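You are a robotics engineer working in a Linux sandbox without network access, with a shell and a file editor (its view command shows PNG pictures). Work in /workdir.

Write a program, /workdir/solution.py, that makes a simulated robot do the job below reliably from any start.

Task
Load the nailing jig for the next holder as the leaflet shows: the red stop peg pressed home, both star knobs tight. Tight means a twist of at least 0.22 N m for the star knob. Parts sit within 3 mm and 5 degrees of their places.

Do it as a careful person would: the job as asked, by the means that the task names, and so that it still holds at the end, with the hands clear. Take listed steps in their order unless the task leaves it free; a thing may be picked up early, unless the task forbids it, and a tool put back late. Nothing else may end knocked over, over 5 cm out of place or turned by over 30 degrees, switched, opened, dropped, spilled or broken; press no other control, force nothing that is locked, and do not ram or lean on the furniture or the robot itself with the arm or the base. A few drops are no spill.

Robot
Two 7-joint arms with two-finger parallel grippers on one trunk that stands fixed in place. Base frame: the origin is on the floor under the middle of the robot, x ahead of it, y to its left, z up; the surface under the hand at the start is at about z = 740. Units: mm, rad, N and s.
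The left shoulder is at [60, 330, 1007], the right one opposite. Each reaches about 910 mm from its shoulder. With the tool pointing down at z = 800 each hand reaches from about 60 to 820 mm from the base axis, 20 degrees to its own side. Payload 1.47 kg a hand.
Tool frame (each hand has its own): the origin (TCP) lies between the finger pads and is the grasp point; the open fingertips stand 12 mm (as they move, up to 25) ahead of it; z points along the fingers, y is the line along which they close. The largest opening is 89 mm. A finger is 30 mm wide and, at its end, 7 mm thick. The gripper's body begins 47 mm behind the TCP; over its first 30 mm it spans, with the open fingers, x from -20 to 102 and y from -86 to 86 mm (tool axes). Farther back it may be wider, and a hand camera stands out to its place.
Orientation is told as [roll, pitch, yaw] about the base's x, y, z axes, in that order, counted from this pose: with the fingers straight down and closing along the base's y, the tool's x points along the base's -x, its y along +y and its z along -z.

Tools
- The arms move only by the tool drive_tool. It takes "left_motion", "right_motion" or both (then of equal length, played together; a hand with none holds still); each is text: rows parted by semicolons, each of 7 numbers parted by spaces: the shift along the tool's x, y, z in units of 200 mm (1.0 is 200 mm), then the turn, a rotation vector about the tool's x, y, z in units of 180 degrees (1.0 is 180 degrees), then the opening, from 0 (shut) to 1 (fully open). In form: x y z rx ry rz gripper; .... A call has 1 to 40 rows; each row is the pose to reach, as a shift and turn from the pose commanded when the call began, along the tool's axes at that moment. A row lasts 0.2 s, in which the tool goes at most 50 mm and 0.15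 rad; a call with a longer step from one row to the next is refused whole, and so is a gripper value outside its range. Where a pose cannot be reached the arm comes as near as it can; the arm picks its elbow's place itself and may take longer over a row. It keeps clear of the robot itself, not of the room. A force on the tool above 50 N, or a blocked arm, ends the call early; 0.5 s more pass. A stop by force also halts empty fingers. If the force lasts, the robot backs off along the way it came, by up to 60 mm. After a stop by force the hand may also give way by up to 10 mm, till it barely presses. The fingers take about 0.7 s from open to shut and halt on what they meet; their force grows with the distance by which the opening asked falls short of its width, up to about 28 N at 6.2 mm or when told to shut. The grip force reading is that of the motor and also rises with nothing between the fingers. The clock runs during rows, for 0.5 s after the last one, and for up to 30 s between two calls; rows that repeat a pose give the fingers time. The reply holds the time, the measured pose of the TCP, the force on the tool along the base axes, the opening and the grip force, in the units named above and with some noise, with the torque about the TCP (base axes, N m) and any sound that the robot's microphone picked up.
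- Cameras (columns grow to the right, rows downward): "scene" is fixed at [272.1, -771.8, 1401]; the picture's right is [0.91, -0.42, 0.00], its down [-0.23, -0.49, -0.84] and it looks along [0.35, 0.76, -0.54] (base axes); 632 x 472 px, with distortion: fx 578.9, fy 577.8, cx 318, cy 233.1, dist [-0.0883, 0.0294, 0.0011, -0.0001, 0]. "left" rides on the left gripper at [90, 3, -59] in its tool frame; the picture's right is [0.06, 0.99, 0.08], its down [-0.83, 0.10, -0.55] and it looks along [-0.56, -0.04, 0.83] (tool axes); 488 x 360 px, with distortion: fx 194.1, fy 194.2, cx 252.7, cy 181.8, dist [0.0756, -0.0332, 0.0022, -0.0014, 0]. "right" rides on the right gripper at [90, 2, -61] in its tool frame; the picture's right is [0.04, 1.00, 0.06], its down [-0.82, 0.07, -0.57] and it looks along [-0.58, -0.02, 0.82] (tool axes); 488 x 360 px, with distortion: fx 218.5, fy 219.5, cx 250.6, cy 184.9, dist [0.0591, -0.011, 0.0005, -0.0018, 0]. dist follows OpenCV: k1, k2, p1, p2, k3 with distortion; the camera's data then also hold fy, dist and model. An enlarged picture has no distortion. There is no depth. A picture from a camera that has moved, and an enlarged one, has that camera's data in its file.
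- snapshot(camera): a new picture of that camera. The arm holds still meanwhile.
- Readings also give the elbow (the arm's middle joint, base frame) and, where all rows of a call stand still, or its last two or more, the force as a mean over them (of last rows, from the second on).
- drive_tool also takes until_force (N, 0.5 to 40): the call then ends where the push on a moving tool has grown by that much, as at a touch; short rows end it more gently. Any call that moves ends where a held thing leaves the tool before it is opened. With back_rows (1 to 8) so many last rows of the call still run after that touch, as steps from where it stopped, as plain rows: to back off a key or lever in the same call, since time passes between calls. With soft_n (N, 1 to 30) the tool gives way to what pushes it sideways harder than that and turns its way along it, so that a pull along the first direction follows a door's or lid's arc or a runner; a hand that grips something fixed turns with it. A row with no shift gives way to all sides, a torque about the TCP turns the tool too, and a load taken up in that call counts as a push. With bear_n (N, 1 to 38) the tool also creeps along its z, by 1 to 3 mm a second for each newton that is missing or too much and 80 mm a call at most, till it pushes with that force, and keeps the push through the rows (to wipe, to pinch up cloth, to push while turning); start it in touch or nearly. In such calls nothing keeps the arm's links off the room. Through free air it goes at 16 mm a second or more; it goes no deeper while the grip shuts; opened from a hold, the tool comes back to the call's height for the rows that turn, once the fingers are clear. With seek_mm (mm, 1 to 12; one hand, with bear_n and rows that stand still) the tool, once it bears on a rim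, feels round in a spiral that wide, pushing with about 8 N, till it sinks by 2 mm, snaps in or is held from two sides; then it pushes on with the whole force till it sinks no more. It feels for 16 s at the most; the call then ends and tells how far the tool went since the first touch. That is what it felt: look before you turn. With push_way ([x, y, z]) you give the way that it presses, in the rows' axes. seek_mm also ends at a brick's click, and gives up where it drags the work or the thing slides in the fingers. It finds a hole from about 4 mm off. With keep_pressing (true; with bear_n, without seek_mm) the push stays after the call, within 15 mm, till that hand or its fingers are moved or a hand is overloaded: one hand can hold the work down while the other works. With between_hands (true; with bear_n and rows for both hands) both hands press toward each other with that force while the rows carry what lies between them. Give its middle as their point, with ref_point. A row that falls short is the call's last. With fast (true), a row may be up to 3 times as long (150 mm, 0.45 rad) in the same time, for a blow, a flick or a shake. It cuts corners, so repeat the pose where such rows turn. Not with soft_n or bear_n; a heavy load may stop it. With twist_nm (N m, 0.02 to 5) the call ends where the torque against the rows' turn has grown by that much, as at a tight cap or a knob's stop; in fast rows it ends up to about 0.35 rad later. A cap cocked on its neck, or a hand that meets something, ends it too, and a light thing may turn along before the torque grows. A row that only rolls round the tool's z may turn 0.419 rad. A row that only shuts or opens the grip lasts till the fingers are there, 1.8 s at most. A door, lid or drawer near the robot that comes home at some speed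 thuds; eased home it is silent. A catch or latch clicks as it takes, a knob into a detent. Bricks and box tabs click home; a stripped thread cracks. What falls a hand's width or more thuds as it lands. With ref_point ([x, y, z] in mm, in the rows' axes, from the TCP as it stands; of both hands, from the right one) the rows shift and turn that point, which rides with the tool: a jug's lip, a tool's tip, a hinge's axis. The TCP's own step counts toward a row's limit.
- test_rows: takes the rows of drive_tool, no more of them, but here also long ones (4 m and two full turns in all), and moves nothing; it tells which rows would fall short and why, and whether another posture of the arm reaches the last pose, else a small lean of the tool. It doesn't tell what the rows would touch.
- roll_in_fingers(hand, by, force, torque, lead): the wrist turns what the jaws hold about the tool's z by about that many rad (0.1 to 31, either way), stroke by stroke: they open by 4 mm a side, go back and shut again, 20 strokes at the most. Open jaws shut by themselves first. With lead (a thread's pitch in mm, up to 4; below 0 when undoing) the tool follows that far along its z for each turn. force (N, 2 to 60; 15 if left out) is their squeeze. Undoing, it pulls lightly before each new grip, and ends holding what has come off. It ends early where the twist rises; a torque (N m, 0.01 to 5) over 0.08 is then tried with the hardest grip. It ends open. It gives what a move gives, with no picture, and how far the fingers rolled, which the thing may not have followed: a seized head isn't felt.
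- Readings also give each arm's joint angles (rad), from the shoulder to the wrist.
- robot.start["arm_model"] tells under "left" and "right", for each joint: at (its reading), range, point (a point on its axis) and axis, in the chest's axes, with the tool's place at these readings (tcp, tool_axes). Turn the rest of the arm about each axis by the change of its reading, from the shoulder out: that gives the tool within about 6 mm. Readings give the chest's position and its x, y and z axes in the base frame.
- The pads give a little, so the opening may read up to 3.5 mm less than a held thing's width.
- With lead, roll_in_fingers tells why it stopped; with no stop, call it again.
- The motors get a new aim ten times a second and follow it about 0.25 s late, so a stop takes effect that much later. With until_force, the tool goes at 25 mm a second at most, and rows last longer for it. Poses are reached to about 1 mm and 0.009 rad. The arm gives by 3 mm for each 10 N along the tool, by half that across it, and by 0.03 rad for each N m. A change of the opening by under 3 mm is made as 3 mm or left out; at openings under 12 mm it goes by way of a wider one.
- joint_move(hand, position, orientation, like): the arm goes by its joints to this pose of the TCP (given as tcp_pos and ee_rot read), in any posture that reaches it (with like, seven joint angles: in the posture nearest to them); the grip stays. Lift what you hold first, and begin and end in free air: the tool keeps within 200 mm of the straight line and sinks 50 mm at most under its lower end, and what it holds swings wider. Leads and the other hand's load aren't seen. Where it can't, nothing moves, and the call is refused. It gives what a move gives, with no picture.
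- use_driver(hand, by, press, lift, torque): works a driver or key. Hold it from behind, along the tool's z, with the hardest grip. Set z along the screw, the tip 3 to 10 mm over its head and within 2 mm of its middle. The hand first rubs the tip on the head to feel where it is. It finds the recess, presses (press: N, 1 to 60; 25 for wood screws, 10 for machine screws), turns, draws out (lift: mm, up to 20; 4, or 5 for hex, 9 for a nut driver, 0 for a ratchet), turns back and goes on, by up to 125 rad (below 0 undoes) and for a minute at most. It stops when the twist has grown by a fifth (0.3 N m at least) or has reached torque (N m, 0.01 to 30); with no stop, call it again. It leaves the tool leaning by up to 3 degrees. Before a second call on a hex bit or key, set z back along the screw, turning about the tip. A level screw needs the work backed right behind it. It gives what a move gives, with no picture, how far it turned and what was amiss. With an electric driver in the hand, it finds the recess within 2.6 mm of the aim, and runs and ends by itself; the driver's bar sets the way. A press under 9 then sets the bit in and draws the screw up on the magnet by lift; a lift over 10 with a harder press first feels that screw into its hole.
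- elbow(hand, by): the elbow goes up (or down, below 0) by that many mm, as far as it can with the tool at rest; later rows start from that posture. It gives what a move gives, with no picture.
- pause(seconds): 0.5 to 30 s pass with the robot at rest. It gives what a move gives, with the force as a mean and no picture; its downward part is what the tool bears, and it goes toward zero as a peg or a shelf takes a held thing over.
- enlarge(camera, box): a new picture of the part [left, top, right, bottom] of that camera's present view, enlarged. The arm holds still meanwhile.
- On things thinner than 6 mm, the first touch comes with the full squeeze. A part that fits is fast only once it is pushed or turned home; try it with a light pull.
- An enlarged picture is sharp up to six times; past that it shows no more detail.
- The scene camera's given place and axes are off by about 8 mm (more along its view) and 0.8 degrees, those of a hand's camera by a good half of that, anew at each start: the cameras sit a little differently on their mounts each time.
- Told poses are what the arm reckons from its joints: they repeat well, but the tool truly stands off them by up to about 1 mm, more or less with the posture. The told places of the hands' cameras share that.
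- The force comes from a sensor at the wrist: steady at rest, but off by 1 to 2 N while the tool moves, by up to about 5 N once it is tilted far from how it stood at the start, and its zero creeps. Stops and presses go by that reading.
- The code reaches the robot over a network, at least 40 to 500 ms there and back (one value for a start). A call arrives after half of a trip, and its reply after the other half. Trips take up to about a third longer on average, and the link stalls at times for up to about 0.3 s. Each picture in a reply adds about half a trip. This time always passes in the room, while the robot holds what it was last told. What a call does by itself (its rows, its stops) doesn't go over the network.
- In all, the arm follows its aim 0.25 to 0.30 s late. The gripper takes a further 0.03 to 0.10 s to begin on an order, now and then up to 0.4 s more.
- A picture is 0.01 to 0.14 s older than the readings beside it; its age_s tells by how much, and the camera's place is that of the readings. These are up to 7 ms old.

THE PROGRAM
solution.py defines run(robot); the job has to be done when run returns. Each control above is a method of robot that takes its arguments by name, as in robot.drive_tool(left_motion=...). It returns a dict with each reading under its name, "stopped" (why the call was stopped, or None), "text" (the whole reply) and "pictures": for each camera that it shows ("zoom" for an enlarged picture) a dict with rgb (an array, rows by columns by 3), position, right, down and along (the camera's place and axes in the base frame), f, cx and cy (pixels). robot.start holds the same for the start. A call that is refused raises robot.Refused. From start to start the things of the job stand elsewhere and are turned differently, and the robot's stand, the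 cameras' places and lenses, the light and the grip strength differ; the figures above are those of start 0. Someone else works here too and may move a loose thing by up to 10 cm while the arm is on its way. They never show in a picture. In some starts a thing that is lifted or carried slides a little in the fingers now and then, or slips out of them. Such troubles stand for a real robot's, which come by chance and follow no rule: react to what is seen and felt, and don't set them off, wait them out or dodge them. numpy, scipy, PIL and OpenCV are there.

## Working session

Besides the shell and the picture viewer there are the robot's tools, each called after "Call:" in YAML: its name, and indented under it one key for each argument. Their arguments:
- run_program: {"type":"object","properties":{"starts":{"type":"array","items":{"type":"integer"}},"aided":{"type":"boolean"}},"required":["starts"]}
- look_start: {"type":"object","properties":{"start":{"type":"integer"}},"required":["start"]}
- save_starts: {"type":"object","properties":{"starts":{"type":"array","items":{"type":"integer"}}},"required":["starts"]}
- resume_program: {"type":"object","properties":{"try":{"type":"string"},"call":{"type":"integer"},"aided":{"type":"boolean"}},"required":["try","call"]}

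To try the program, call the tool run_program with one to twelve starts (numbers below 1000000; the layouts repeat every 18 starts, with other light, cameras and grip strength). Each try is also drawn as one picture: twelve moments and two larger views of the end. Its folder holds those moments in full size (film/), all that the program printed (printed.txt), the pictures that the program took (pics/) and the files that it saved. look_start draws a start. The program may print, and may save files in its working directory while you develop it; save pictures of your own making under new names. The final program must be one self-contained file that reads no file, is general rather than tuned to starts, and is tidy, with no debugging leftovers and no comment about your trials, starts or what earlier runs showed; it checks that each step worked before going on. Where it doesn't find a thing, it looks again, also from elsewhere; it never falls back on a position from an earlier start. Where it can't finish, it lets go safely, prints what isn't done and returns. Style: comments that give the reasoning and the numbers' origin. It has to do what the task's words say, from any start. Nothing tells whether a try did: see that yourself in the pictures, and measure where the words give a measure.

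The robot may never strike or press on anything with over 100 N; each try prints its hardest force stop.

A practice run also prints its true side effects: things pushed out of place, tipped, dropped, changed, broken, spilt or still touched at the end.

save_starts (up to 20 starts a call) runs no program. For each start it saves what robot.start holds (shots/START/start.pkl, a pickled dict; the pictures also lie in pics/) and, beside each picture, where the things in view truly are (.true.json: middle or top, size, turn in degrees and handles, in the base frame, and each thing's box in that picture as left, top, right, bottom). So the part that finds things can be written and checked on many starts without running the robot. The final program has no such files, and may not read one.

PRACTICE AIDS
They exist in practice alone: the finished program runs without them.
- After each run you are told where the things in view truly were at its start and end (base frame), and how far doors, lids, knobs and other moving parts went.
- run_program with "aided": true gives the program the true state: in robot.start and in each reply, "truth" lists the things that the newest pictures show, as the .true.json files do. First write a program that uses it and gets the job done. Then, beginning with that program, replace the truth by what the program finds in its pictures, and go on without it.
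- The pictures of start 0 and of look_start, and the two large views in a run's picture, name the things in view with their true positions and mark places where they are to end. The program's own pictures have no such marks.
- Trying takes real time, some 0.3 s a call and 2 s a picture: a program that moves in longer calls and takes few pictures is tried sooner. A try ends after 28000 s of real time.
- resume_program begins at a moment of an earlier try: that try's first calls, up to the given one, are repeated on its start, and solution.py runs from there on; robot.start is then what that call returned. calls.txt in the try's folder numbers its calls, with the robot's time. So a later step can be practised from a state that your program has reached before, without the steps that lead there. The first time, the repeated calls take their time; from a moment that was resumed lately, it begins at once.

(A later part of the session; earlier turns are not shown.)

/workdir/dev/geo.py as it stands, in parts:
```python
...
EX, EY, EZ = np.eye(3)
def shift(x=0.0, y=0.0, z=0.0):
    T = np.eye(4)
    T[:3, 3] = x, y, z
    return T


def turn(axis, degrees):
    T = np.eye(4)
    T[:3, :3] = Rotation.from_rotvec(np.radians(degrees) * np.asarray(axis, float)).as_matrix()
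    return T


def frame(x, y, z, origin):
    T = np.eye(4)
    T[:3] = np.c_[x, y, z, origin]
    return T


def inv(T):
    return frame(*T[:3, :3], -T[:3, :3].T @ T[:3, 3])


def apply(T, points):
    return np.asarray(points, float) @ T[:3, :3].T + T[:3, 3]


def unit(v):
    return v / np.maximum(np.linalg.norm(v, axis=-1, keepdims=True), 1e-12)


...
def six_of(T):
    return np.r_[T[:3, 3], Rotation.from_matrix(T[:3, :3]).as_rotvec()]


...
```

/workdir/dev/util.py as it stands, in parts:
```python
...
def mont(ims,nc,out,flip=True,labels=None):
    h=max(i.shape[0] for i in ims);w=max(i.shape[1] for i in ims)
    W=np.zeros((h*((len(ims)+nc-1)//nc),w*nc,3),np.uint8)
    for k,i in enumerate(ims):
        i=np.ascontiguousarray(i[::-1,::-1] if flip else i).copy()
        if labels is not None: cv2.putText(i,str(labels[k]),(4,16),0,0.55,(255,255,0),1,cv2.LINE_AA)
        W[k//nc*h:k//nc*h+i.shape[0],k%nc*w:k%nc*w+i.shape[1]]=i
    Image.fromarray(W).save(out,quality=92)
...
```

View /workdir/start0/pics/000_scene.png

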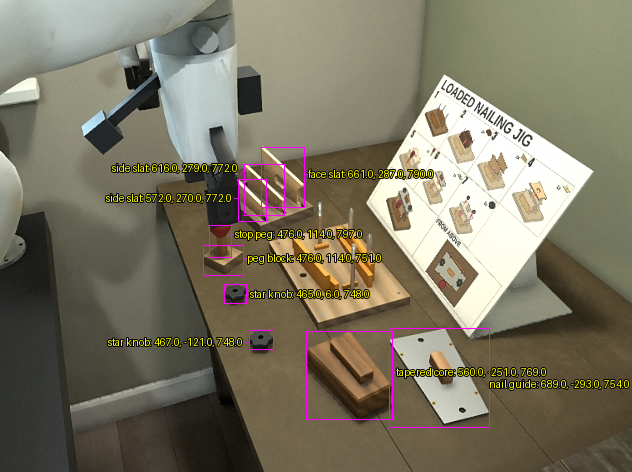

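```bash
cd /workdir; ls runs/002_start0 runs/002_start0/pics runs/003_start0/pics | head -80; python -c "
import json
d=json.load(open('shots/0/pics/000_scene.true.json'))
print(json.dumps(d,indent=0)[:3500])
"; python -c "
import pickle
P,m,p=pickle.load(open('dev/jig2.pkl','rb'));print({k:round(v,2) for k,v in P.items()})"
```

```text
runs/002_start0:
calls.txt
film
film.png
pics
printed.txt
solution.py

runs/002_start0/pics:
000_left.json
000_left.png
000_right.json
000_right.png
000_scene.json
000_scene.png
001_zoom.json
001_zoom.png
002_zoom.json
002_zoom.png
003_zoom.json
003_zoom.png
004_zoom.json
004_zoom.png
005_zoom.json
005_zoom.png
006_zoom.json
006_zoom.png
007_zoom.json
007_zoom.png
008_zoom.json
008_zoom.png
009_zoom.json
009_zoom.png

runs/003_start0/pics:
000_left.json
000_left.png
000_right.json
000_right.png
000_scene.json
000_scene.png
003_left.json
003_left.png
004_zoom.json
004_zoom.png
005_zoom.json
005_zoom.png
006_zoom.json
006_zoom.png
008_zoom.json
008_zoom.png
009_zoom.json
009_zoom.png
010_zoom.json
010_zoom.png
011_zoom.json
011_zoom.png
012_zoom.json
012_zoom.png
013_zoom.json
013_zoom.png
016_left.json
016_left.png
017_zoom.json
017_zoom.png
018_zoom.json
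018_zoom.png
019_zoom.json
019_zoom.png
021_left.json
021_left.png
022_zoom.json
022_zoom.png
024_zoom.json
024_zoom.png
025_zoom.json
025_zoom.png
027_left.json
027_left.png
028_zoom.json
{
"time_s": 0.0,
"things": [
{
"name": "side slat",
"centre": [
616.0,
279.0,
772.0
],
"size": [
157.0,
8.0,
66.0
],
"yaw": -78.0,
"tilt": 7,
"foot_top_z": [
729.0,
814.0
],
"box": [
244,
164,
284,
215
]
},
{
"name": "side slat",
"centre": [
572.0,
270.0,
772.0
],
"size": [
157.0,
8.0,
66.0
],
"yaw": -78.0,
"tilt": 7,
"foot_top_z": [
729.0,
814.0
],
"box": [
238,
179,
266,
221
]
},
{
"name": "tapered core",
"centre": [
560.0,
-251.0,
769.0
],
"size": [
121.0,
77.0,
59.0
],
"yaw": -83.0,
"tilt": 0,
"foot_top_z": [
740.0,
798.0
],
"box": [
306,
331,
392,
419
]
},
{
"name": "face slat",
"centre": [
661.0,
287.0,
790.0
],
"size": [
159.0,
97.0,
8.0
],
"yaw": -78.0,
"tilt": 90,
"foot_top_z": [
735.0,
845.0
],
"box": [
261,
147,
304,
207
]
},
{
"name": "nail guide",
"centre": [
689.0,
-293.0,
754.0
],
"size": [
174.0,
97.0,
28.0
],
"yaw": -99.0,
"tilt": 0,
"foot_top_z": [
740.0,
768.0
],
"box": [
389,
328,
489,
427
]
},
{
"name": "stop peg",
"centre": [
476.0,
114.0,
797.0
],
"size": [
39.0,
39.0,
97.0
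],
"yaw": 86.0,
"tilt": 0,
"foot_top_z": [
749.0,
846.0
],
"box": [
209,
225,
231,
257
]
},
{
"name": "star knob",
"centre": [
465.0,
6.0,
748.0
],
"size": [
36.0,
36.0,
17.0
],
"yaw": -91.0,
"tilt": 0,
"foot_top_z": [
740.0,
757.0
],
"box": [
224,
284,
246,
303
]
},
{
"name": "star knob",
"centre": [
467.0,
-121.0,
748.0
],
"size": [
36.0,
36.0,
17.0
],
"yaw": -114.0,
"tilt": 0,
"foot_top_z": [
740.0,
757.0
],
"box": [
249,
330,
273,
349
]
},
{
"name": "peg block",
"centre": [
476.0,
114.0,
751.0
],
"size": [
52.0,
52.0,
22.0
],
"yaw": -60.0,
"tilt": 0,
"foot_top_z": [
740.0,
762.0
],
"box": [
203,
245,
243,
275
]
}
]
}
{'x': np.float64(652.19), 'y': np.float64(-4.84), 'z': np.float64(758.4), 'yaw': np.float64(-91.55), 'L': np.float64(125.87), 'W': np.float64(85.81), 'th': np.float64(18.0), 'sr': np.float64(3.09), 'sx': np.float64(111.05), 'sy': np.float64(70.71), 'hr': np.float64(6.09), 'hx': np.float64(0.08), 'hy': np.float64(-62.81), 'y0': np.float64(33.75), 'al': np.float64(4.72), 'r0': np.float64(-75.73), 'r1': np.float64(78.23), 'rz0': np.float64(7.82), 'rz1': np.float64(27.21), 'rw': np.float64(8.75), 'b0': np.float64(-89.15), 'b1': np.float64(-75.67), 'bz': np.float64(23.15), 'bcz': np.float64(5.21), 'bcx': np.float64(2.35), 'bw0': np.float64(-0.77), 'bw1': np.float64(9.41), 'f0': np.float64(8.62), 'f1': np.float64(18.56), 'fz': np.float64(38.34), 'fcx': np.float64(2.2), 'fcz': np.float64(4.14), 'fu0': np.float64(-62.9), 'fu1': np.float64(62.16), 'e0': np.float64(61.14), 'e1': np.float64(66.72), 'ez': np.float64(9.07), 'ecx': np.float64(1.86), 'ecz': np.float64(3.2), 'ew': np.float64(14.17), 'tr': np.float64(3.81), 'tz': np.float64(96.23), 'tcz': np.float64(1.89), 'tr2': np.float64(3.02), 'tx0': np.float64(72.62), 'tx1': np.float64(72.6), 'pr': np.float64(3.98),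 'pz': np.float64(88.98), 'pcz': np.float64(5.29), 'pr2': np.float64(1.51), 'pu0': np.float64(46.58), 'pu1': np.float64(44.5), 'pw': np.float64(12.94)}
```

```bash
cd /workdir; cat dev/e1.py; cat dev/e2.py; cat dev/e3.py; cat runs/005_start0/printed.txt | head -60; ls pics start0 start0/pics
```

```text
def run(robot):
    import os; print(os.getcwd(), type(robot.start['pictures']['left']), robot.start['pictures']['left'].keys(), [a for a in dir(robot) if not a.startswith('_')])
    g=Rig(robot)
    r=g.move('right',[400,-300,1100]); print(r.keys(), r['pictures'].keys(), type(r['pictures'])); print(r['text'])
    # leaflet, from the front
    r=g.move('left',[560,60,1020],rot(Y,-22)@down(0)); print(r['text'])
    g.snap('left','leaf')
    print(g.dt)
    for pt in [(900,150,950),(900,60,950),(900,-40,950),(900,-130,950),(855,150,880),(855,60,880),(855,-40,880),(800,130,790),(800,-20,790)]:
        g.zoom_at('left',pt,75,'leaf')
    print(g.dt)
    J=np.array([655,50,770.])
    for az,el in [(0,80),(0,50),(-50,55),(-90,60),(50,55)]:
        p,R=g.aim('left',J,270,az,el)
        print(p,R2rpy(R))
        g.move('left',p,R)
        g.snap('left','jig'); g.zoom_at('left',J,140,'jig')
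        for dy in (-55,55): g.zoom_at('left',J+[0,dy,10],75,'jig')
    g.save()
def run(robot):
    g=Rig(robot)
    yawnow={'left':0,'right':0}
    def goto(h,p,yaw):
        p0=g.cmd[h][0]; y0=yawnow[h]; n=int(np.ceil(abs(yaw-y0)/120)) or 1
        for i in range(1,n+1):
            r=g.move(h,p0+(np.array(p)-p0)*i/n,down(y0+(yaw-y0)*i/n))
        yawnow[h]=yaw
        print('    q',r[h+'_joint angles'],'elbow',r[h+'_elbow'])
    def view(h,T,yaw,back,z):
        d=np.array([np.cos(np.radians(yaw)),np.sin(np.radians(yaw)),0])
        p=np.array(T)-d*(back-90); p[2]=z
        goto(h,p,yaw)
    g.move('right',[400,-330,1100])
    J=np.array([655,0,770.]); K=np.array([616,278,780.]); P=np.array([476,114,797.])
    def jig(h):
        g.snap(h,'full'); g.zoom_at(h,J,135,'jig')
        for dy in (-55,55): g.zoom_at(h,J+[0,dy,15],80,'jig')
    def rack():
        g.snap('left','full'); g.zoom_at('left',K,125,'rack')
        for dy in (-50,50): g.zoom_at('left',K+[-dy*.2,dy,5],75,'rack')
    view('left',J,0,200,930); jig('left')
    view('left',J,0,60,930); jig('left')
    view('left',P,0,170,930); g.zoom_at('left',P,90,'peg');g.zoom_at('left',[465,6,748],35,'knob')
    view('left',K,10,200,930); rack()
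    view('left',K,10,40,950); rack()
    view('left',K,100,200,930); rack();g.zoom_at('left',P,90,'peg')
    view('left',K,190,150,950); rack()
    view('left',P,190,220,930); g.zoom_at('left',P,90,'peg')
    view('left',J,180,100,950); jig('left')
    view('left',J,230,170,930); jig('left')
    view('left',J,270,200,930); jig('left')
    view('left',J,270,40,930); jig('left')
    view('left',J,90,60,930); jig('left')
    goto('left',[400,330,1100],0)
    C=np.array([560,-251,765.]);G=np.array([689,-293,745.]);N=np.array([467,-121,750.])
    def right():
        g.snap('right','full');g.zoom_at('right',C,90,'core');g.zoom_at('right',G,110,'guide');g.zoom_at('right',N,35,'knob')
    view('right',C,0,200,900); right()
    view('right',G,0,60,900); right()
    view('right',N,0,30,870); g.zoom_at('right',N,35,'knob')
    view('right',(C+G)/2,-90,170,900); right()
    view('right',(C+G)/2,-180,130,900); right()
    view('right',(C+G)/2,-270,170,900); right()
    view('right',J,-270,200,930); jig('right')
    view('right',J,-180,40,930); jig('right')
    view('right',J,-20,200,930); jig('right')
    g.save()
def run(robot):
    g=Rig(robot)
    g.move('left',[600,40,900],down(0))
    g.move('right',[560,-190,960],down(60))
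    def own(h,tag):
        P,R=g.pose(h); o=g.last[h+'_opening']
        g.snap(h,'full')
        g.zoom_at(h,P+R@[0,0,0],80,tag)
        for s in(-1,1): g.zoom_at(h,P+R@[0,s*(o/2+3),5],32,tag)
    for o in (1,.7,.4,.2,.08):
        g.move('left',g=o); own('left','own'); g.zoom_at('right',g.pose('left')[0]+[0,0,10],70,'cross'); g.shots[-1]['other']=(g.pose('left'),g.last['left_opening'])
    for o in (1,.2):
      for yaw in (45,100,150)[::1 if o==1 else -1]:
        g.move('left',[600,40,900],down(yaw),g=o)
        g.zoom_at('left',g.pose('left')[0],80,'own')
        for half,dz in((70,10),(170,80)):
            g.zoom_at('right',g.pose('left')[0]+[0,0,dz],half,'cross' if half<100 else 'body'); g.shots[-1]['other']=(g.pose('left'),g.last['left_opening'])
    g.move('left',[480,250,1050],down(0),g=1)
    g.move('right',[600,-30,900],down(0))
    for o in (1,.2):
        g.move('right',g=o); own('right','own')
    J=np.array([652,-5,780.])
    for h,park in(('right',[450,-300,1050]),('left',[480,250,1050])):
        for R,p in((rot(Y,-30)@down(0),[600,0,900]),(rot(Y,20)@down(0),[560,0,920]),(rot(X,25)@down(0),[560,0,920]),(rot(X,-25)@down(0),[560,0,920])):
            g.move(h,p,R,g=1); g.zoom_at(h,J,150,'jig')
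        g.move(h,park,down(0))
    g.save()
move left [600.  40. 900.] err [ 0.3  0.9 -0.6] [-0.    0.23  0.11] F [0.0, -0.5, -0.4] M [0.08, -0.01, -0.01] op 88.8 0.0 t 2.4 stop None dt 1.1
move right [ 560. -190.  960.] err [-6.2 -2.4  5.9] [-0.16 -0.04 -2.42] F [0.1, -0.1, -0.1] M [0.01, 0.02, 0.0] op 88.8 0.2 t 5.7 stop None dt 1.7
   TEXT ['right hand out of reach, approached as far as the arm can: row 8 (row 8: joint 7 at its end (1 is at the shoulder); short by 8.0 mm and 0.035 rad)', "right joints allow a turn about the tool's z of: [6.109, 0.0]"]
move left [600.  40. 900.] err [ 0.   0.5 -0.2] [-0.11 -0.    0.11] F [0.2, -0.2, 0.0] M [0.02, 0.01, 0.0] op 88.8 0.0 t 7.0 stop None dt 0.8
move left [600.  40. 900.] err [ 0.   0.6 -0.2] [-0.11 -0.    0.11] F [0.2, -0.4, -0.1] M [0.06, 0.03, 0.0] op 62.1 0.2 t 11.3 stop None dt 0.7
move left [600.  40. 900.] err [ 0.   0.6 -0.2] [-0.11 -0.    0.11] F [0.2, -0.1, -0.2] M [0.0, 0.03, 0.0] op 35.9 0.1 t 15.7 stop None dt 0.6
move left [600.  40. 900.] err [ 0.   0.6 -0.2] [-0.11 -0.    0.11] F [0.1, -0.3, 0.0] M [0.03, 0.01, 0.0] op 18.1 0.1 t 20.0 stop None dt 0.7
move left [600.  40. 900.] err [-0.1  0.6 -0.2] [-0.11 -0.    0.11] F [0.2, -0.3, -0.2] M [0.04, 0.03, 0.0] op 8.1 0.2 t 24.4 stop None dt 0.7
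move left [600.  40. 900.] err [0.3 0.5 0.3] [-0.08 -0.08  0.03] F [-0.2, 0.0, 0.2] M [0.01, -0.04, 0.0] op 88.3 0.1 t 29.4 stop None dt 1.0
move left [600.  40. 900.] err [0.  0.5 0.3] [-0.13  0.09  0.1 ] F [-0.4, -0.4, 0.4] M [0.05, -0.07, -0.01] op 88.3 0.1 t 33.5 stop None dt 1.1
move left [600.  40. 900.] err [0.2 1.4 0.3] [-0.1   0.06  0.11] F [0.2, -0.7, 0.3] M [0.1, 0.02, 0.0] op 88.3 0.0 t 37.7 stop None dt 1.1
move left [600.  40. 900.] err [-0.3  0.7  0.1] [-0.1   0.06  0.  ] F [0.1, -0.6, 0.2] M [0.09, 0.01, 0.01] op 17.3 0.0 t 41.2 stop None dt 0.8
move left [600.  40. 900.] err [-0.2  0.1  0.4] [-0.    0.   -0.08] F [0.1, -0.4, 0.3] M [0.06, 0.01, 0.0] op 17.3 0.1 t 45.4 stop None dt 1.1
move left [600.  40. 900.] err [-0.2  0.1  0.4] [-0.   -0.16 -0.02] F [0.3, -0.5, 0.2] M [0.08, 0.05, 0.0] op 17.3 0.0 t 49.5 stop None dt 1.1
move left [ 480.  250. 1050.] err [ 0.3 -0.5 -0.1] [-0.11  0.11  0.17] F [-0.2, -0.5, 0.1] M [0.07, -0.03, 0.0] op 88.8 0.1 t 54.4 stop None dt 1.4
move right [600. -30. 900.] err [-0.7  0.1 -0.4] [ 0.   -0.23  0.29] F [-0.3, 0.1, 0.2] M [-0.01, -0.04, 0.0] op 88.8 0.0 t 57.7 stop None dt 1.7
move right [600. -30. 900.] err [-0.7  0.1 -0.2] [ 0.   -0.23  0.29] F [-0.3, 0.0, 0.3] M [-0.01, -0.04, 0.01] op 88.8 0.1 t 58.8 stop None dt 0.6
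move right [600. -30. 900.] err [-0.7  0.1 -0.1] [0.23 0.23 0.29] F [0.2, 0.2, 0.2] M [-0.03, 0.03, 0.0] op 17.6 0.0 t 63.0 stop None dt 0.8
move right [600.   0. 900.] err [-0.5 -0.4 -0.3] [ 0.25 -0.08  0.14] F [-1.1, -0.7, -0.5] M [0.09, -0.18, 0.04] op 88.8 0.0 t 67.4 stop None dt 1.0
move right [560.   0. 920.] err [ 2.2  0.2 -1.3] [ 0.39 -3.5   0.16] F [0.5, 0.7, 0.7] M [-0.1, 0.05, 0.03] op 88.3 0.1 t 71.0 stop None dt 1.4
move right [560.   0. 920.] err [ 1.7  0.2 -0.8] [ 0.22 -3.9   0.18] F [-1.2, 0.9, 0.3] M [-0.16, -0.16, -0.09] op 88.8 0.0 t 73.3 stop None dt 0.9
move right [560.   0. 920.] err [ 2.2 -0.4 -1.1] [ 9.99 -3.7   0.44] F [0.4, -0.4, -0.1] M [0.05, 0.06, -0.01] op 88.8 0.1 t 76.3 stop None dt 1.2
move right [ 450. -300. 1050.] err [ -1.  -17.4 -63.1] [10.09 -3.57  0.72] F [-0.4, 0.2, 0.2] M [-0.04, -0.06, -0.02] op 88.3 0.1 t 80.2 stop None dt 1.7
   TEXT ["right joints allow a turn about the tool's z of: [6.109, -0.873]"]
move left [600.   0. 900.] err [0.4 1.9 0.2] [-0.15  0.03  0.14] F [-1.2, -0.2, 0.5] M [0.02, -0.13, 0.0] op 88.8 0.0 t 83.6 stop None dt 1.6
move left [560.   0. 920.] err [ 0.   0.9 -0.2] [-0.11 -0.18 -0.08] F [1.1, -0.2, 0.6] M [0.04, 0.13, -0.02] op 88.8 0.0 t 87.3 stop None dt 1.5
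move left [560.   0. 920.] err [0.4 0.8 0.3] [-0.02 -0.11 -0.11] F [0.7, -0.5, 0.0] M [0.07, 0.09, 0.04] op 88.8 0.0 t 89.8 stop None dt 1.0
move left [560.   0. 920.] err [-0.4 -0.8  0.6] [ 0.02  0.11 -0.11] F [-0.2, -0.7, 1.1] M [0.13, -0.02, 0.02] op 88.8 0.1 t 92.8 stop None dt 1.2
move left [ 480.  250. 1050.] err [-0.3  0.7  0.7] [-0.29 -0.23  0.11] F [-0.3, -0.4, 0.5] M [0.04, -0.03, -0.01] op 88.8 0.0 t 95.8 stop None dt 1.3
pics:

start0:
pics

start0/pics:
000_left.json
000_left.png
000_right.json
000_right.png
000_scene.json
000_scene.png
```

```bash
cd /workdir; python - <<'E'
import sys; sys.path.insert(0,'dev')
from util import *
ims=[np.array(Image.open(f'runs/002_start0/pics/00{i}_zoom.png').convert('RGB')) for i in range(1,10)]
mont(ims,3,'dev/a.png',flip=False)
import pickle
S=pickle.load(open('runs/003_start0/shots.pkl','rb'))
ims=[s['rgb'] for s in S if s['tag']=='leaf']
print(len(ims))
mont(ims[1:],3,'dev/b.png')
E
```

```text
10
```

View /workdir/dev/b.png

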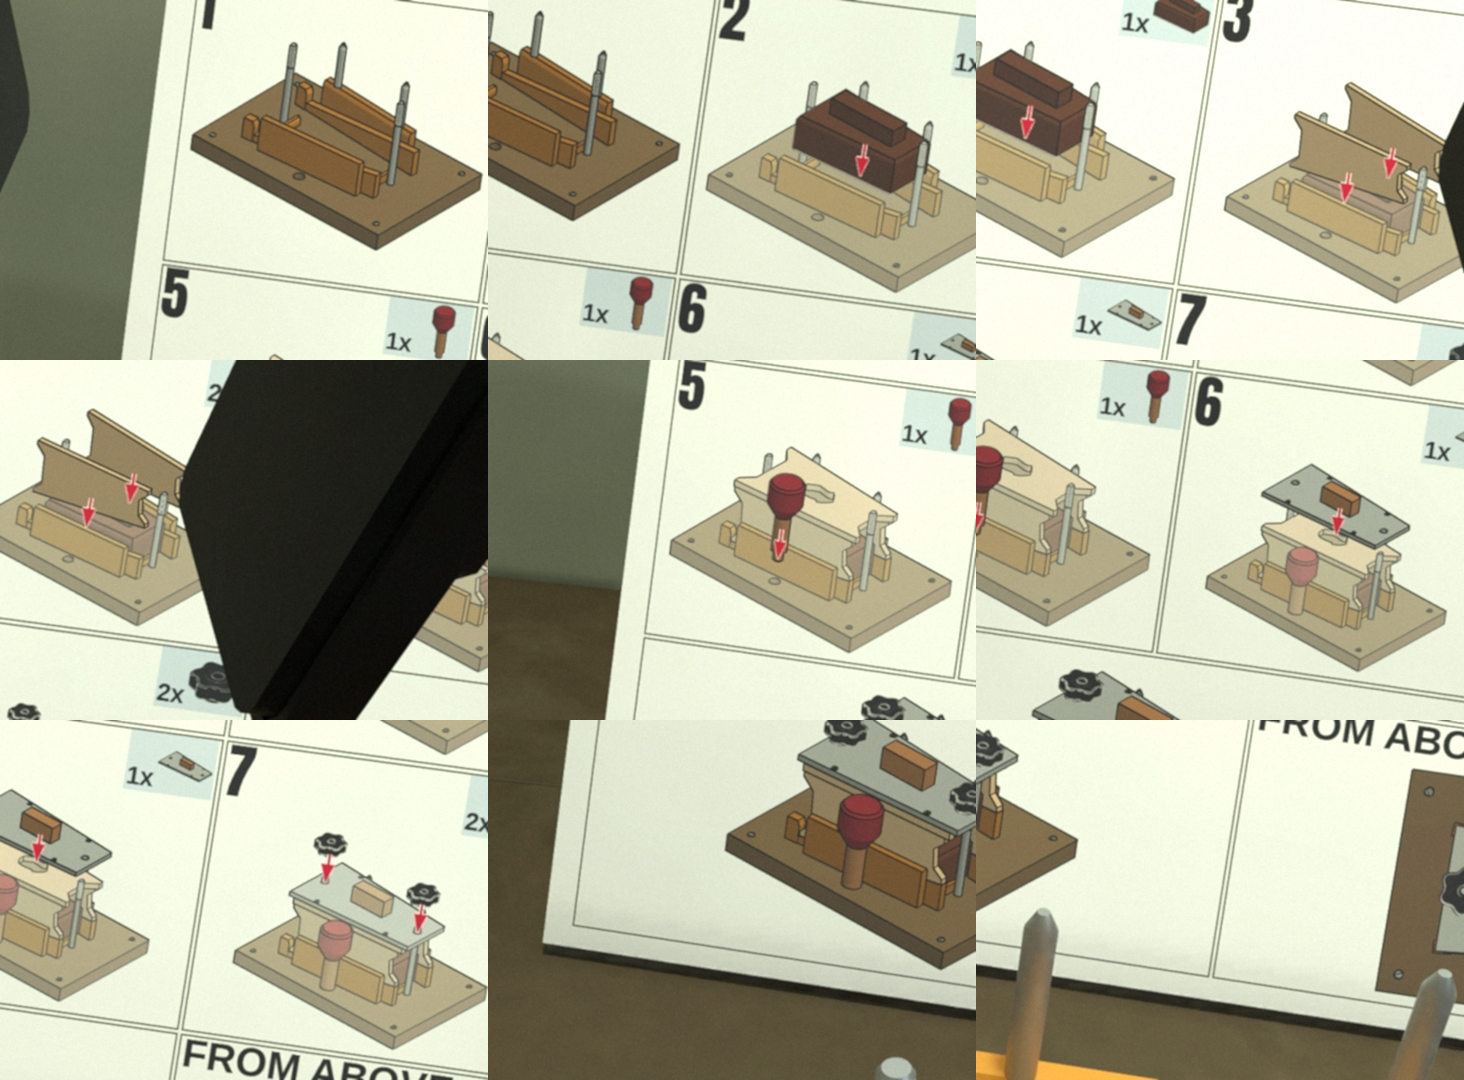

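```bash
cd /workdir; python - <<'E'
import pickle,numpy as np,json
np.set_printoptions(precision=3,suppress=True,linewidth=150)
s=pickle.load(open('shots/0/start.pkl','rb'))
print([k for k in s])
m=s['arm_model']
for h in m:
    print(h, m[h].keys() if isinstance(m[h],dict) else type(m[h]))
    print(m[h])
for i in range(18):
    s=pickle.load(open(f'shots/{i}/start.pkl','rb'))
    T={}
    for c in ('scene','left','right'):
        for t in json.load(open(f'shots/{i}/pics/000_{c}.true.json'))['things']:
            T[(t['name'],)+tuple(t['centre'])]=t
    print(i,' | '.join('%s %d %d %d y%d'%(k[0].split()[0]+k[0].split()[1][0],*k[1:],t['yaw']) for k,t in sorted(T.items()) if 'block' not in k[0]))
E
python - <<'E'
import sys; sys.path.insert(0,'/workdir/dev')
from util import *
S=pickle.load(open('/workdir/runs/005_start0/shots.pkl','rb'))
ims=[(255*(s['rgb']/255)**.6).astype(np.uint8) for s in S if s['tag']=='body']+[(255*(s['rgb']/255)**.6).astype(np.uint8) for s in S if s['tag']=='full'][:5:2]
mont(ims,3,'/workdir/dev/a.png')
E
```

```text
['stopped', 'text', 'time', 'left_tcp_pos', 'left_ee_rot', 'left_ft_force', 'left_moment', 'left_opening', 'left_gripper_force', 'left_joint angles', 'left_elbow', 'right_tcp_pos', 'right_ee_rot', 'right_ft_force', 'right_moment', 'right_opening', 'right_gripper_force', 'right_joint angles', 'right_elbow', 'chest position', 'chest axes', 'pictures', 'arm_model']
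left dict_keys(['at', 'range', 'point', 'axis', 'slides', 'tcp', 'tool_axes'])
{'at': [0.89082, -0.30159, -0.22515, 1.95669, -0.06493, 1.47986, -2.45742], 'range': [[-3.05433, 3.05433], [-2.02458, 2.05949], [-3.05433, 3.05433], [-0.05236, 3.15905], [-3.05433, 3.05433], [-1.65806, 3.10669], [-3.05433, 3.05433]], 'point': [[60.0, 330.0, 0.0], [60.0, 330.0, 0.0], [5.3, 397.7, 279.8], [45.1, 367.1, 295.0], [318.7, 151.7, 340.8], [318.7, 151.7, 340.8], [377.6, 103.8, 243.8]], 'axis': [[0.0, 0.0, -1.0], [0.7776, 0.6287, 0.0], [0.1868, -0.231, -0.9549], [0.6239, 0.7787, -0.0663], [-0.7734, 0.6274, 0.091], [0.6299, 0.7767, -0.0018], [0.0013, 0.0012, 1.0]], 'slides': [False, False, False, False, False, False, False], 'tcp': [377.4, 103.6, 94.0], 'tool_axes': [[-1.0, -0.0027, 0.0013], [-0.0027, 1.0, -0.0012], [-0.0013, -0.0012, -1.0]]}
right dict_keys(['at', 'range', 'point', 'axis', 'slides', 'tcp', 'tool_axes'])
{'at': [1.49051, -0.80739, -0.77109, 2.04291, -0.53407, 1.71828, -2.32809], 'range': [[-3.05433, 3.05433], [-2.02458, 2.05949], [-3.05433, 3.05433], [-0.05236, 3.15905], [-3.05433, 3.05433], [-1.65806, 3.10669], [-3.05433, 3.05433]], 'point': [[60.0, -330.0, 0.0], [60.0, -330.0, 0.0], [43.0, -541.0, 202.6], [81.6, -518.0, 229.8], [336.5, -306.4, 346.1], [336.5, -306.4, 346.1], [388.8, -251.2, 249.1]], 'axis': [[0.0, 0.0, 1.0], [-0.9968, 0.0802, 0.0], [-0.058, -0.7202, 0.6914], [-0.6762, 0.5378, 0.5035], [0.6804, 0.7179, 0.1471], [-0.7258, 0.6879, 0.0], [0.0, 0.0, -1.0]], 'slides': [False, False, False, False, False, False, False], 'tcp': [388.8, -251.2, 99.3], 'tool_axes': [[-1.0, 0.0014, 0.0], [0.0014, 1.0, 0.0], [0.0, 0.0, -1.0]]}
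0 faces 661 287 790 y-78 | nailg 689 -293 754 y-99 | sides 572 270 772 y-78 | sides 616 279 772 y-78 | stark 465 6 748 y-91 | stark 467 -121 748 y-114 | stopp 476 114 797 y86 | taperedc 560 -251 769 y-83
1 faces 556 289 789 y110 | nailg 708 -209 755 y-99 | sides 597 304 772 y-70 | sides 638 318 772 y110 | stark 491 -23 750 y-94 | stark 506 -111 750 y-90 | stopp 509 168 796 y-156 | taperedc 535 -209 769 y-56
2 faces 628 297 791 y-87 | nailg 727 -285 756 y-84 | sides 539 294 774 y-87 | sides 583 296 774 y-87 | slats 583 295 754 y-87 | stark 482 -19 751 y-91 | stark 604 -230 751 y-105 | stopp 482 123 799 y-17 | taperedc 518 -234 771 y-81
3 faces 633 314 783 y84 | nailg 719 -225 749 y-78 | sides 590 319 765 y-96 | sides 676 308 765 y84 | slats 633 314 747 y-96 | stark 440 -23 743 y-46 | stark 597 -178 743 y-61 | stopp 533 88 790 y-179 | taperedc 480 -187 763 y-73
4 faces 628 191 788 y84 | nailg 709 -330 753 y-115 | sides 673 186 771 y-96 | sides 717 180 771 y84 | stark 492 -40 748 y-114 | stark 514 -137 748 y-91 | stopp 532 121 796 y51 | taperedc 517 -302 768 y-135
5 faces 657 236 788 y-91 | nailg 720 -287 754 y-79 | sides 614 238 771 y-91 | sides 701 236 771 y-91 | slats 657 236 752 y-91 | stark 479 -117 749 y-70 | stark 496 -23 749 y-81 | stopp 486 107 796 y165 | taperedc 582 -315 769 y-107
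6 faces 677 264 780 y-79 | nailg 752 -173 746 y-70 | sides 593 248 763 y-79 | sides 635 257 763 y-79 | slats 635 256 744 y-79 | stark 538 -57 741 y-108 | stark 567 68 741 y-103 | stopp 478 191 787 y-10 | taperedc 549 -179 760 y-98
7 faces 607 259 792 y104 | nailg 723 -269 759 y-105 | sides 566 249 776 y-76 | sides 648 268 776 y104 | slats 607 258 757 y-76 | stark 473 -38 754 y-80 | stark 497 -101 754 y-70 | stopp 522 34 799 y-29 | taperedc 591 -217 773 y-92
8 faces 677 250 795 y-86 | nailg 682 -240 761 y-73 | sides 592 246 778 y-86 | sides 634 248 778 y-86 | stark 503 -5 756 y-52 | stark 547 -31 756 y-86 | stopp 468 134 802 y147 | taperedc 541 -238 775 y-113
9 faces 611 198 795 y68 | nailg 657 -292 758 y-90 | sides 653 180 776 y-112 | sides 696 161 776 y68 | stark 422 -152 753 y-77 | stark 453 -52 753 y-105 | stopp 511 14 803 y178 | taperedc 508 -288 774 y-95
10 faces 650 327 789 y-70 | nailg 756 -203 756 y-91 | sides 569 299 772 y-70 | sides 610 314 772 y-70 | stark 483 -18 750 y-104 | stark 548 -28 750 y-52 | stopp 486 87 797 y111 | taperedc 570 -253 770 y-66
11 faces 559 263 783 y62 | nailg 707 -275 750 y-79 | sides 522 283 767 y-118 | sides 596 242 767 y62 | slats 559 263 748 y-118 | stark 449 -111 745 y-84 | stark 481 -39 745 y-71 | stopp 460 16 790 y80 | taperedc 529 -230 764 y-102
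12 faces 566 235 782 y-81 | nailg 708 -322 748 y-97 | sides 609 243 765 y-81 | sides 651 249 765 y-81 | slats 609 242 746 y-81 | stark 480 -125 743 y-86 | stark 577 -185 743 y-121 | stopp 477 54 789 y-121 | taperedc 550 -304 762 y-54
13 faces 602 206 795 y112 | nailg 671 -345 759 y-98 | sides 644 223 777 y-68 | sides 688 240 777 y112 | slats 645 223 757 y-68 | stark 467 -168 753 y-108 | stark 502 -56 753 y-105 | stopp 508 59 803 y-37 | taperedc 469 -276 774 y-111
14 faces 613 327 796 y92 | nailg 760 -233 762 y-116 | sides 570 326 779 y-88 | sides 657 327 779 y92 | stark 484 -111 757 y-98 | stark 517 -16 757 y-78 | stopp 532 145 804 y-40 | taperedc 597 -177 777 y-82
15 faces 642 261 795 y-111 | nailg 703 -281 762 y-59 | sides 604 278 778 y-111 | sides 682 247 778 y-111 | slats 642 262 760 y-111 | stark 483 -99 757 y-98 | stark 500 -30 757 y-133 | stopp 482 89 802 y84 | taperedc 526 -290 776 y-93
16 faces 738 232 788 y-118 | nailg 743 -204 755 y-88 | sides 663 273 771 y-118 | sides 701 253 771 y-118 | stark 507 -108 750 y-124 | stark 533 3 750 y-93 | stopp 552 140 795 y79 | taperedc 577 -196 769 y-90
17 faces 661 279 789 y-105 | nailg 730 -235 754 y-67 | sides 704 268 771 y75 | sides 748 257 771 y75 | stark 492 -73 748 y-142 | stark 507 8 748 y-118 | stopp 531 65 797 y-44 | taperedc 563 -223 769 y-87
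```

View /workdir/dev/a.png

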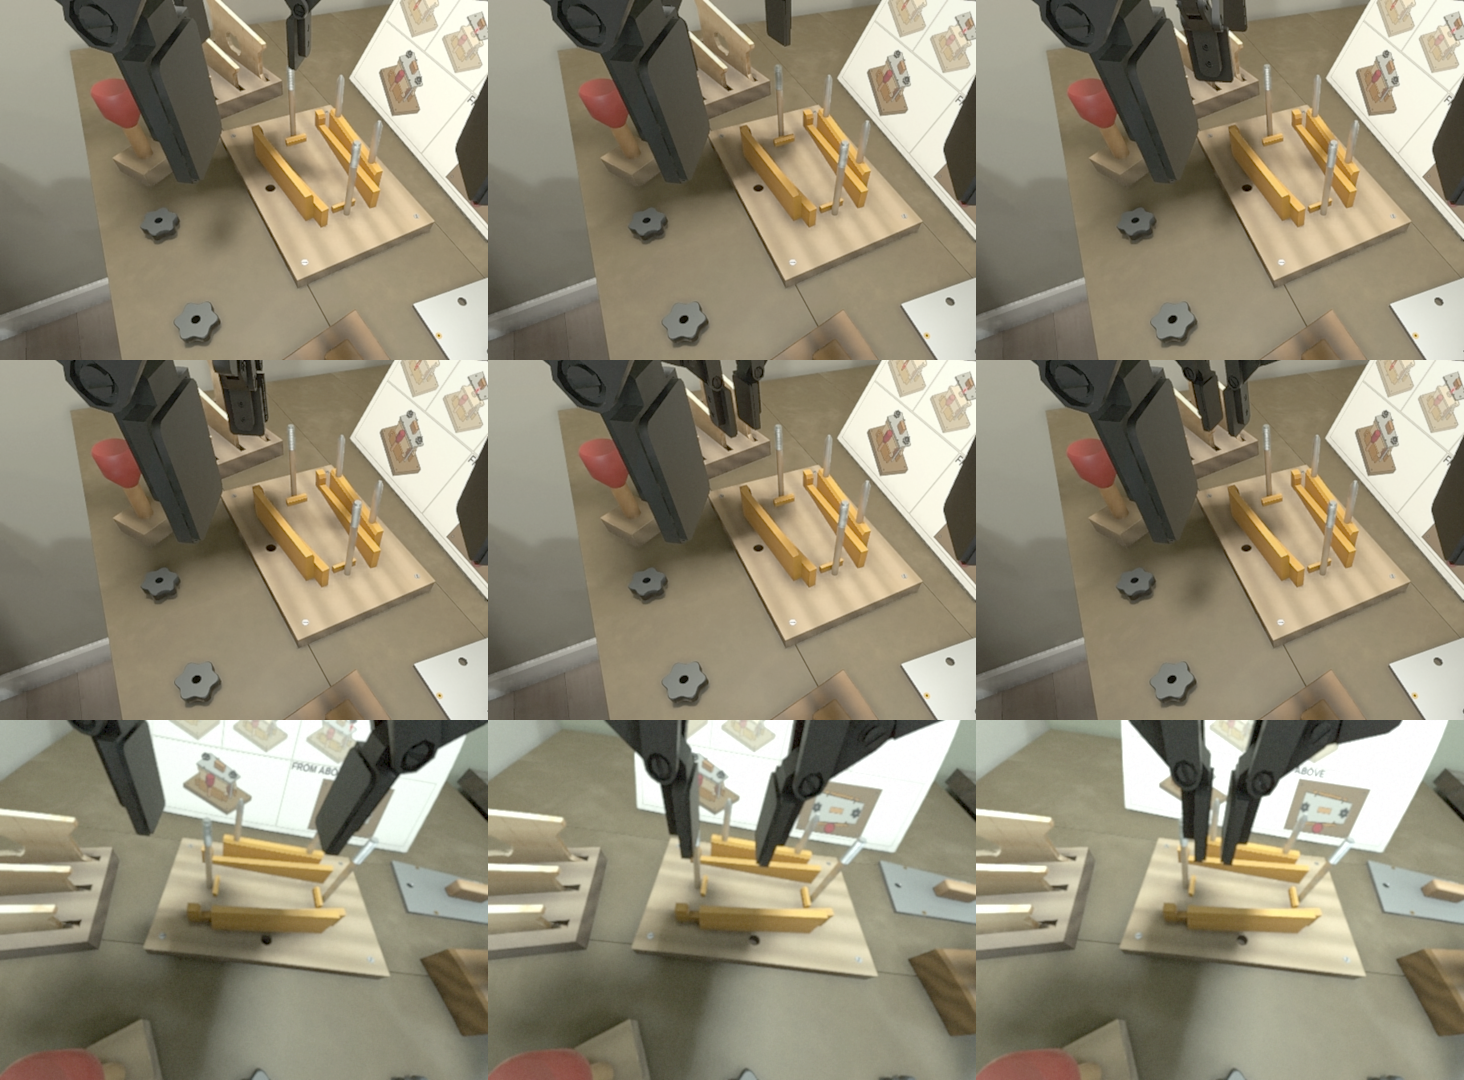

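```bash
cd /workdir/dev; cat > kin.py <<'E'
import pickle,numpy as np
from geo import *
np.set_printoptions(precision=2,suppress=True,linewidth=150)
M=pickle.load(open('/workdir/shots/0/start.pkl','rb'))['arm_model']
R0=np.diag([-1.,1,-1,1])
def fk(h,q,alls=False):
    m=M[h];T=shift(0,0,1007);P=[];A=[]
    for i in range(7):
        p=np.array(m['point'][i]);a=unit(np.array(m['axis'][i]))
        P.append(apply(T,p));A.append(T[:3,:3]@a)
        T=T@shift(*p)@turn(a,np.degrees(q[i]-m['at'][i]))@shift(*-p)
    T=T@frame(*m['tool_axes'],m['tcp'])
    return (T,np.array(P),np.array(A)) if alls else T
def ik(h,T,q,keep3=True):
    q=np.array(q,float)
    for it in range(200):
        F,P,A=fk(h,q,True)
        e=np.r_[(T[:3,3]-F[:3,3])/300,six_of(T@inv(F))[3:]]
        J=np.r_[np.cross(A,F[:3,3]-P).T/300,A.T]
        if keep3: J[:,2]=0
        d=J.T@np.linalg.solve(J@J.T+1e-4*np.eye(6),e); q+=d*min(1,.2/max(abs(d).max(),1e-9))
    return q,np.linalg.norm(e[:3])*300
def down(x,y,z,yaw): return shift(x,y,z)@turn(EZ,yaw)@R0
if __name__=='__main__':
    for h,s in(('left',1),('right',-1)):
        for p in [(510,180*s,1060,0),(400,280*s,1050,0),(400,330*s,1050,180*s),(590,0,970,0),(590,0,970,270*s),(650,0,830,270*s)]:
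            q,e=ik(h,down(*p),[.5,.3,0,1.4,0,1.2,0 if p[3] else -2.5]); print(h,p,q,round(e,1),fk(h,q,True)[1][3])
    for p in [(520,100,950),(520,50,1000),(500,0,950),(540,60,900)]:
      for yaw in (0,-20,-45,-90):
        q,e=ik('left',down(*p,270+yaw),[.5,.3,0,1.4,0,1.2,2])
        for a in range(0,91,10):
            q,e=ik('left',shift(*p)@turn(EZ,yaw)@turn(EY,-a)@down(0,0,0,270),q,False)
        print(p,yaw,q,round(e,1),fk('left',q,True)[1][[3,4]].ravel())
E
python kin.py
```

```text
left (510, 180, 1060, 0) [ 0.32 -0.02  0.    1.79 -0.    1.37 -2.82] 0.0 [ 104.82  315.09 1300.92]
left (400, 280, 1050, 0) [ 0.15 -0.46  0.    2.24 -0.    1.36 -3.  ] 0.0 [ -22.58  342.19 1292.75]
left (400, 330, 1050, 180) [ 0.   -0.47  0.    2.25 -0.    1.36  0.  ] 0.0 [ -27.13  330.05 1291.66]
left (590, 0, 970, 0) [ 0.56  0.55  0.    1.28  0.    1.31 -2.58] 0.0 [ 227.6   225.67 1229.82]
left (590, 0, 970, 270) [0.56 0.55 0.   1.28 0.   1.31 2.13] 0.0 [ 227.62  225.65 1229.8 ]
left (650, 0, 830, 270) [0.51 0.87 0.   1.15 0.   1.12 2.08] 0.0 [ 285.07  204.13 1155.74]
right (510, -180, 1060, 0) [ 0.32 -0.02  0.    1.79  0.    1.36 -2.82] 0.0 [ 104.82 -315.07 1300.92]
right (400, -280, 1050, 0) [ 0.15 -0.46  0.    2.24  0.    1.36 -3.  ] 0.0 [ -22.58 -342.16 1292.75]
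right (400, -330, 1050, -180) [ 0.   -0.47  0.    2.25  0.    1.36 -0.  ] 0.0 [ -27.11 -330.02 1291.66]
right (590, 0, 970, 0) [ 0.56  0.55  0.    1.28  0.    1.31 -2.58] 0.0 [ 227.61 -225.66 1229.8 ]
right (590, 0, 970, -270) [0.56 0.55 0.   1.28 0.   1.31 2.13] 0.0 [ 227.61 -225.66 1229.8 ]
right (650, 0, 830, -270) [ 0.51  0.87  0.    1.15 -0.    1.12  2.08] 0.0 [ 285.06 -204.14 1155.75]
(520, 100, 950) 0 [ 0.5   0.08  0.27  2.61 -2.33  1.26  4.37] 0.0 [ 118.42  282.39 1295.    273.22  125.47 1021.56]
(520, 100, 950) -20 [ 0.05 -0.01  0.49  2.7  -2.93  1.13  4.62] 0.0 [ 102.61  303.05 1300.39  290.44  190.82 1025.65]
(520, 100, 950) -45 [ 0.52  0.03 -0.28  2.66  2.56  1.19 -1.32] 0.0 [ 119.3   312.37 1298.2   332.22  261.22 1023.61]
(520, 100, 950) -90 [ 0.01  0.41 -0.06  2.15  1.55  1.61 -0.98] 0.0 [ 224.07  330.86 1255.4   478.01  346.78 1013.3 ]
(520, 50, 1000) 0 [ 0.61  0.03  0.24  2.49 -2.19  1.18  4.21] 0.0 [ 100.85  286.11 1298.59  273.22   86.61 1066.55]
(520, 50, 1000) -20 [ 0.34 -0.08  0.31  2.58 -2.76  0.96  4.52] 0.0 [  78.39  306.25 1303.17  293.21  148.43 1074.48]
(520, 50, 1000) -45 [ 0.71 -0.08 -0.29  2.58  2.69  0.98 -1.33] 0.0 [  91.14  323.36 1302.99  332.61  211.61 1073.75]
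(520, 50, 1000) -90 [ 0.15  0.29 -0.07  2.16  1.64  1.54 -0.88] 0.0 [ 193.63  314.07 1272.54  471.56  296.78 1058.51]
(500, 0, 950) 0 [ 0.99  0.24  0.01  2.39 -2.09  1.3   4.27] 0.0 [ 125.58  229.9  1279.58  253.22   32.43 1018.69]
(500, 0, 950) -20 [ 0.79  0.12  0.03  2.54 -2.62  1.15  4.48] 0.0 [ 119.78  267.49 1291.85  274.16  101.04 1023.87]
(500, 0, 950) -45 [ 0.63  0.09 -0.07  2.57  2.89  1.11 -1.45] 0.0 [ 126.17  286.49 1293.97  318.99  167.99 1025.4 ]
(500, 0, 950) -90 [ 0.15  0.38  0.06  2.19  1.73  1.44 -1.01] 0.0 [ 214.95  303.6  1259.82  459.62  246.78 1014.34]
(540, 60, 900) 0 [ 1.01  0.35 -0.19  2.43 -2.26  1.28  4.48] 0.0 [ 147.11  209.41 1264.86  293.22   77.86  973.83]
(540, 60, 900) -20 [ 0.72  0.26 -0.1   2.56 -2.85  1.26  4.64] 0.0 [ 158.58  250.08 1276.29  309.88  149.29  975.78]
(540, 60, 900) -45 [ 0.12  0.29  0.21  2.53  2.65  1.25 -1.47] 0.0 [ 189.83  303.63 1273.59  360.02  229.02  975.57]
(540, 60, 900) -90 [-0.16  0.59  0.24  2.04  1.54  1.44 -1.05] 0.0 [ 265.36  350.58 1221.54  502.12  306.78  965.85]
```

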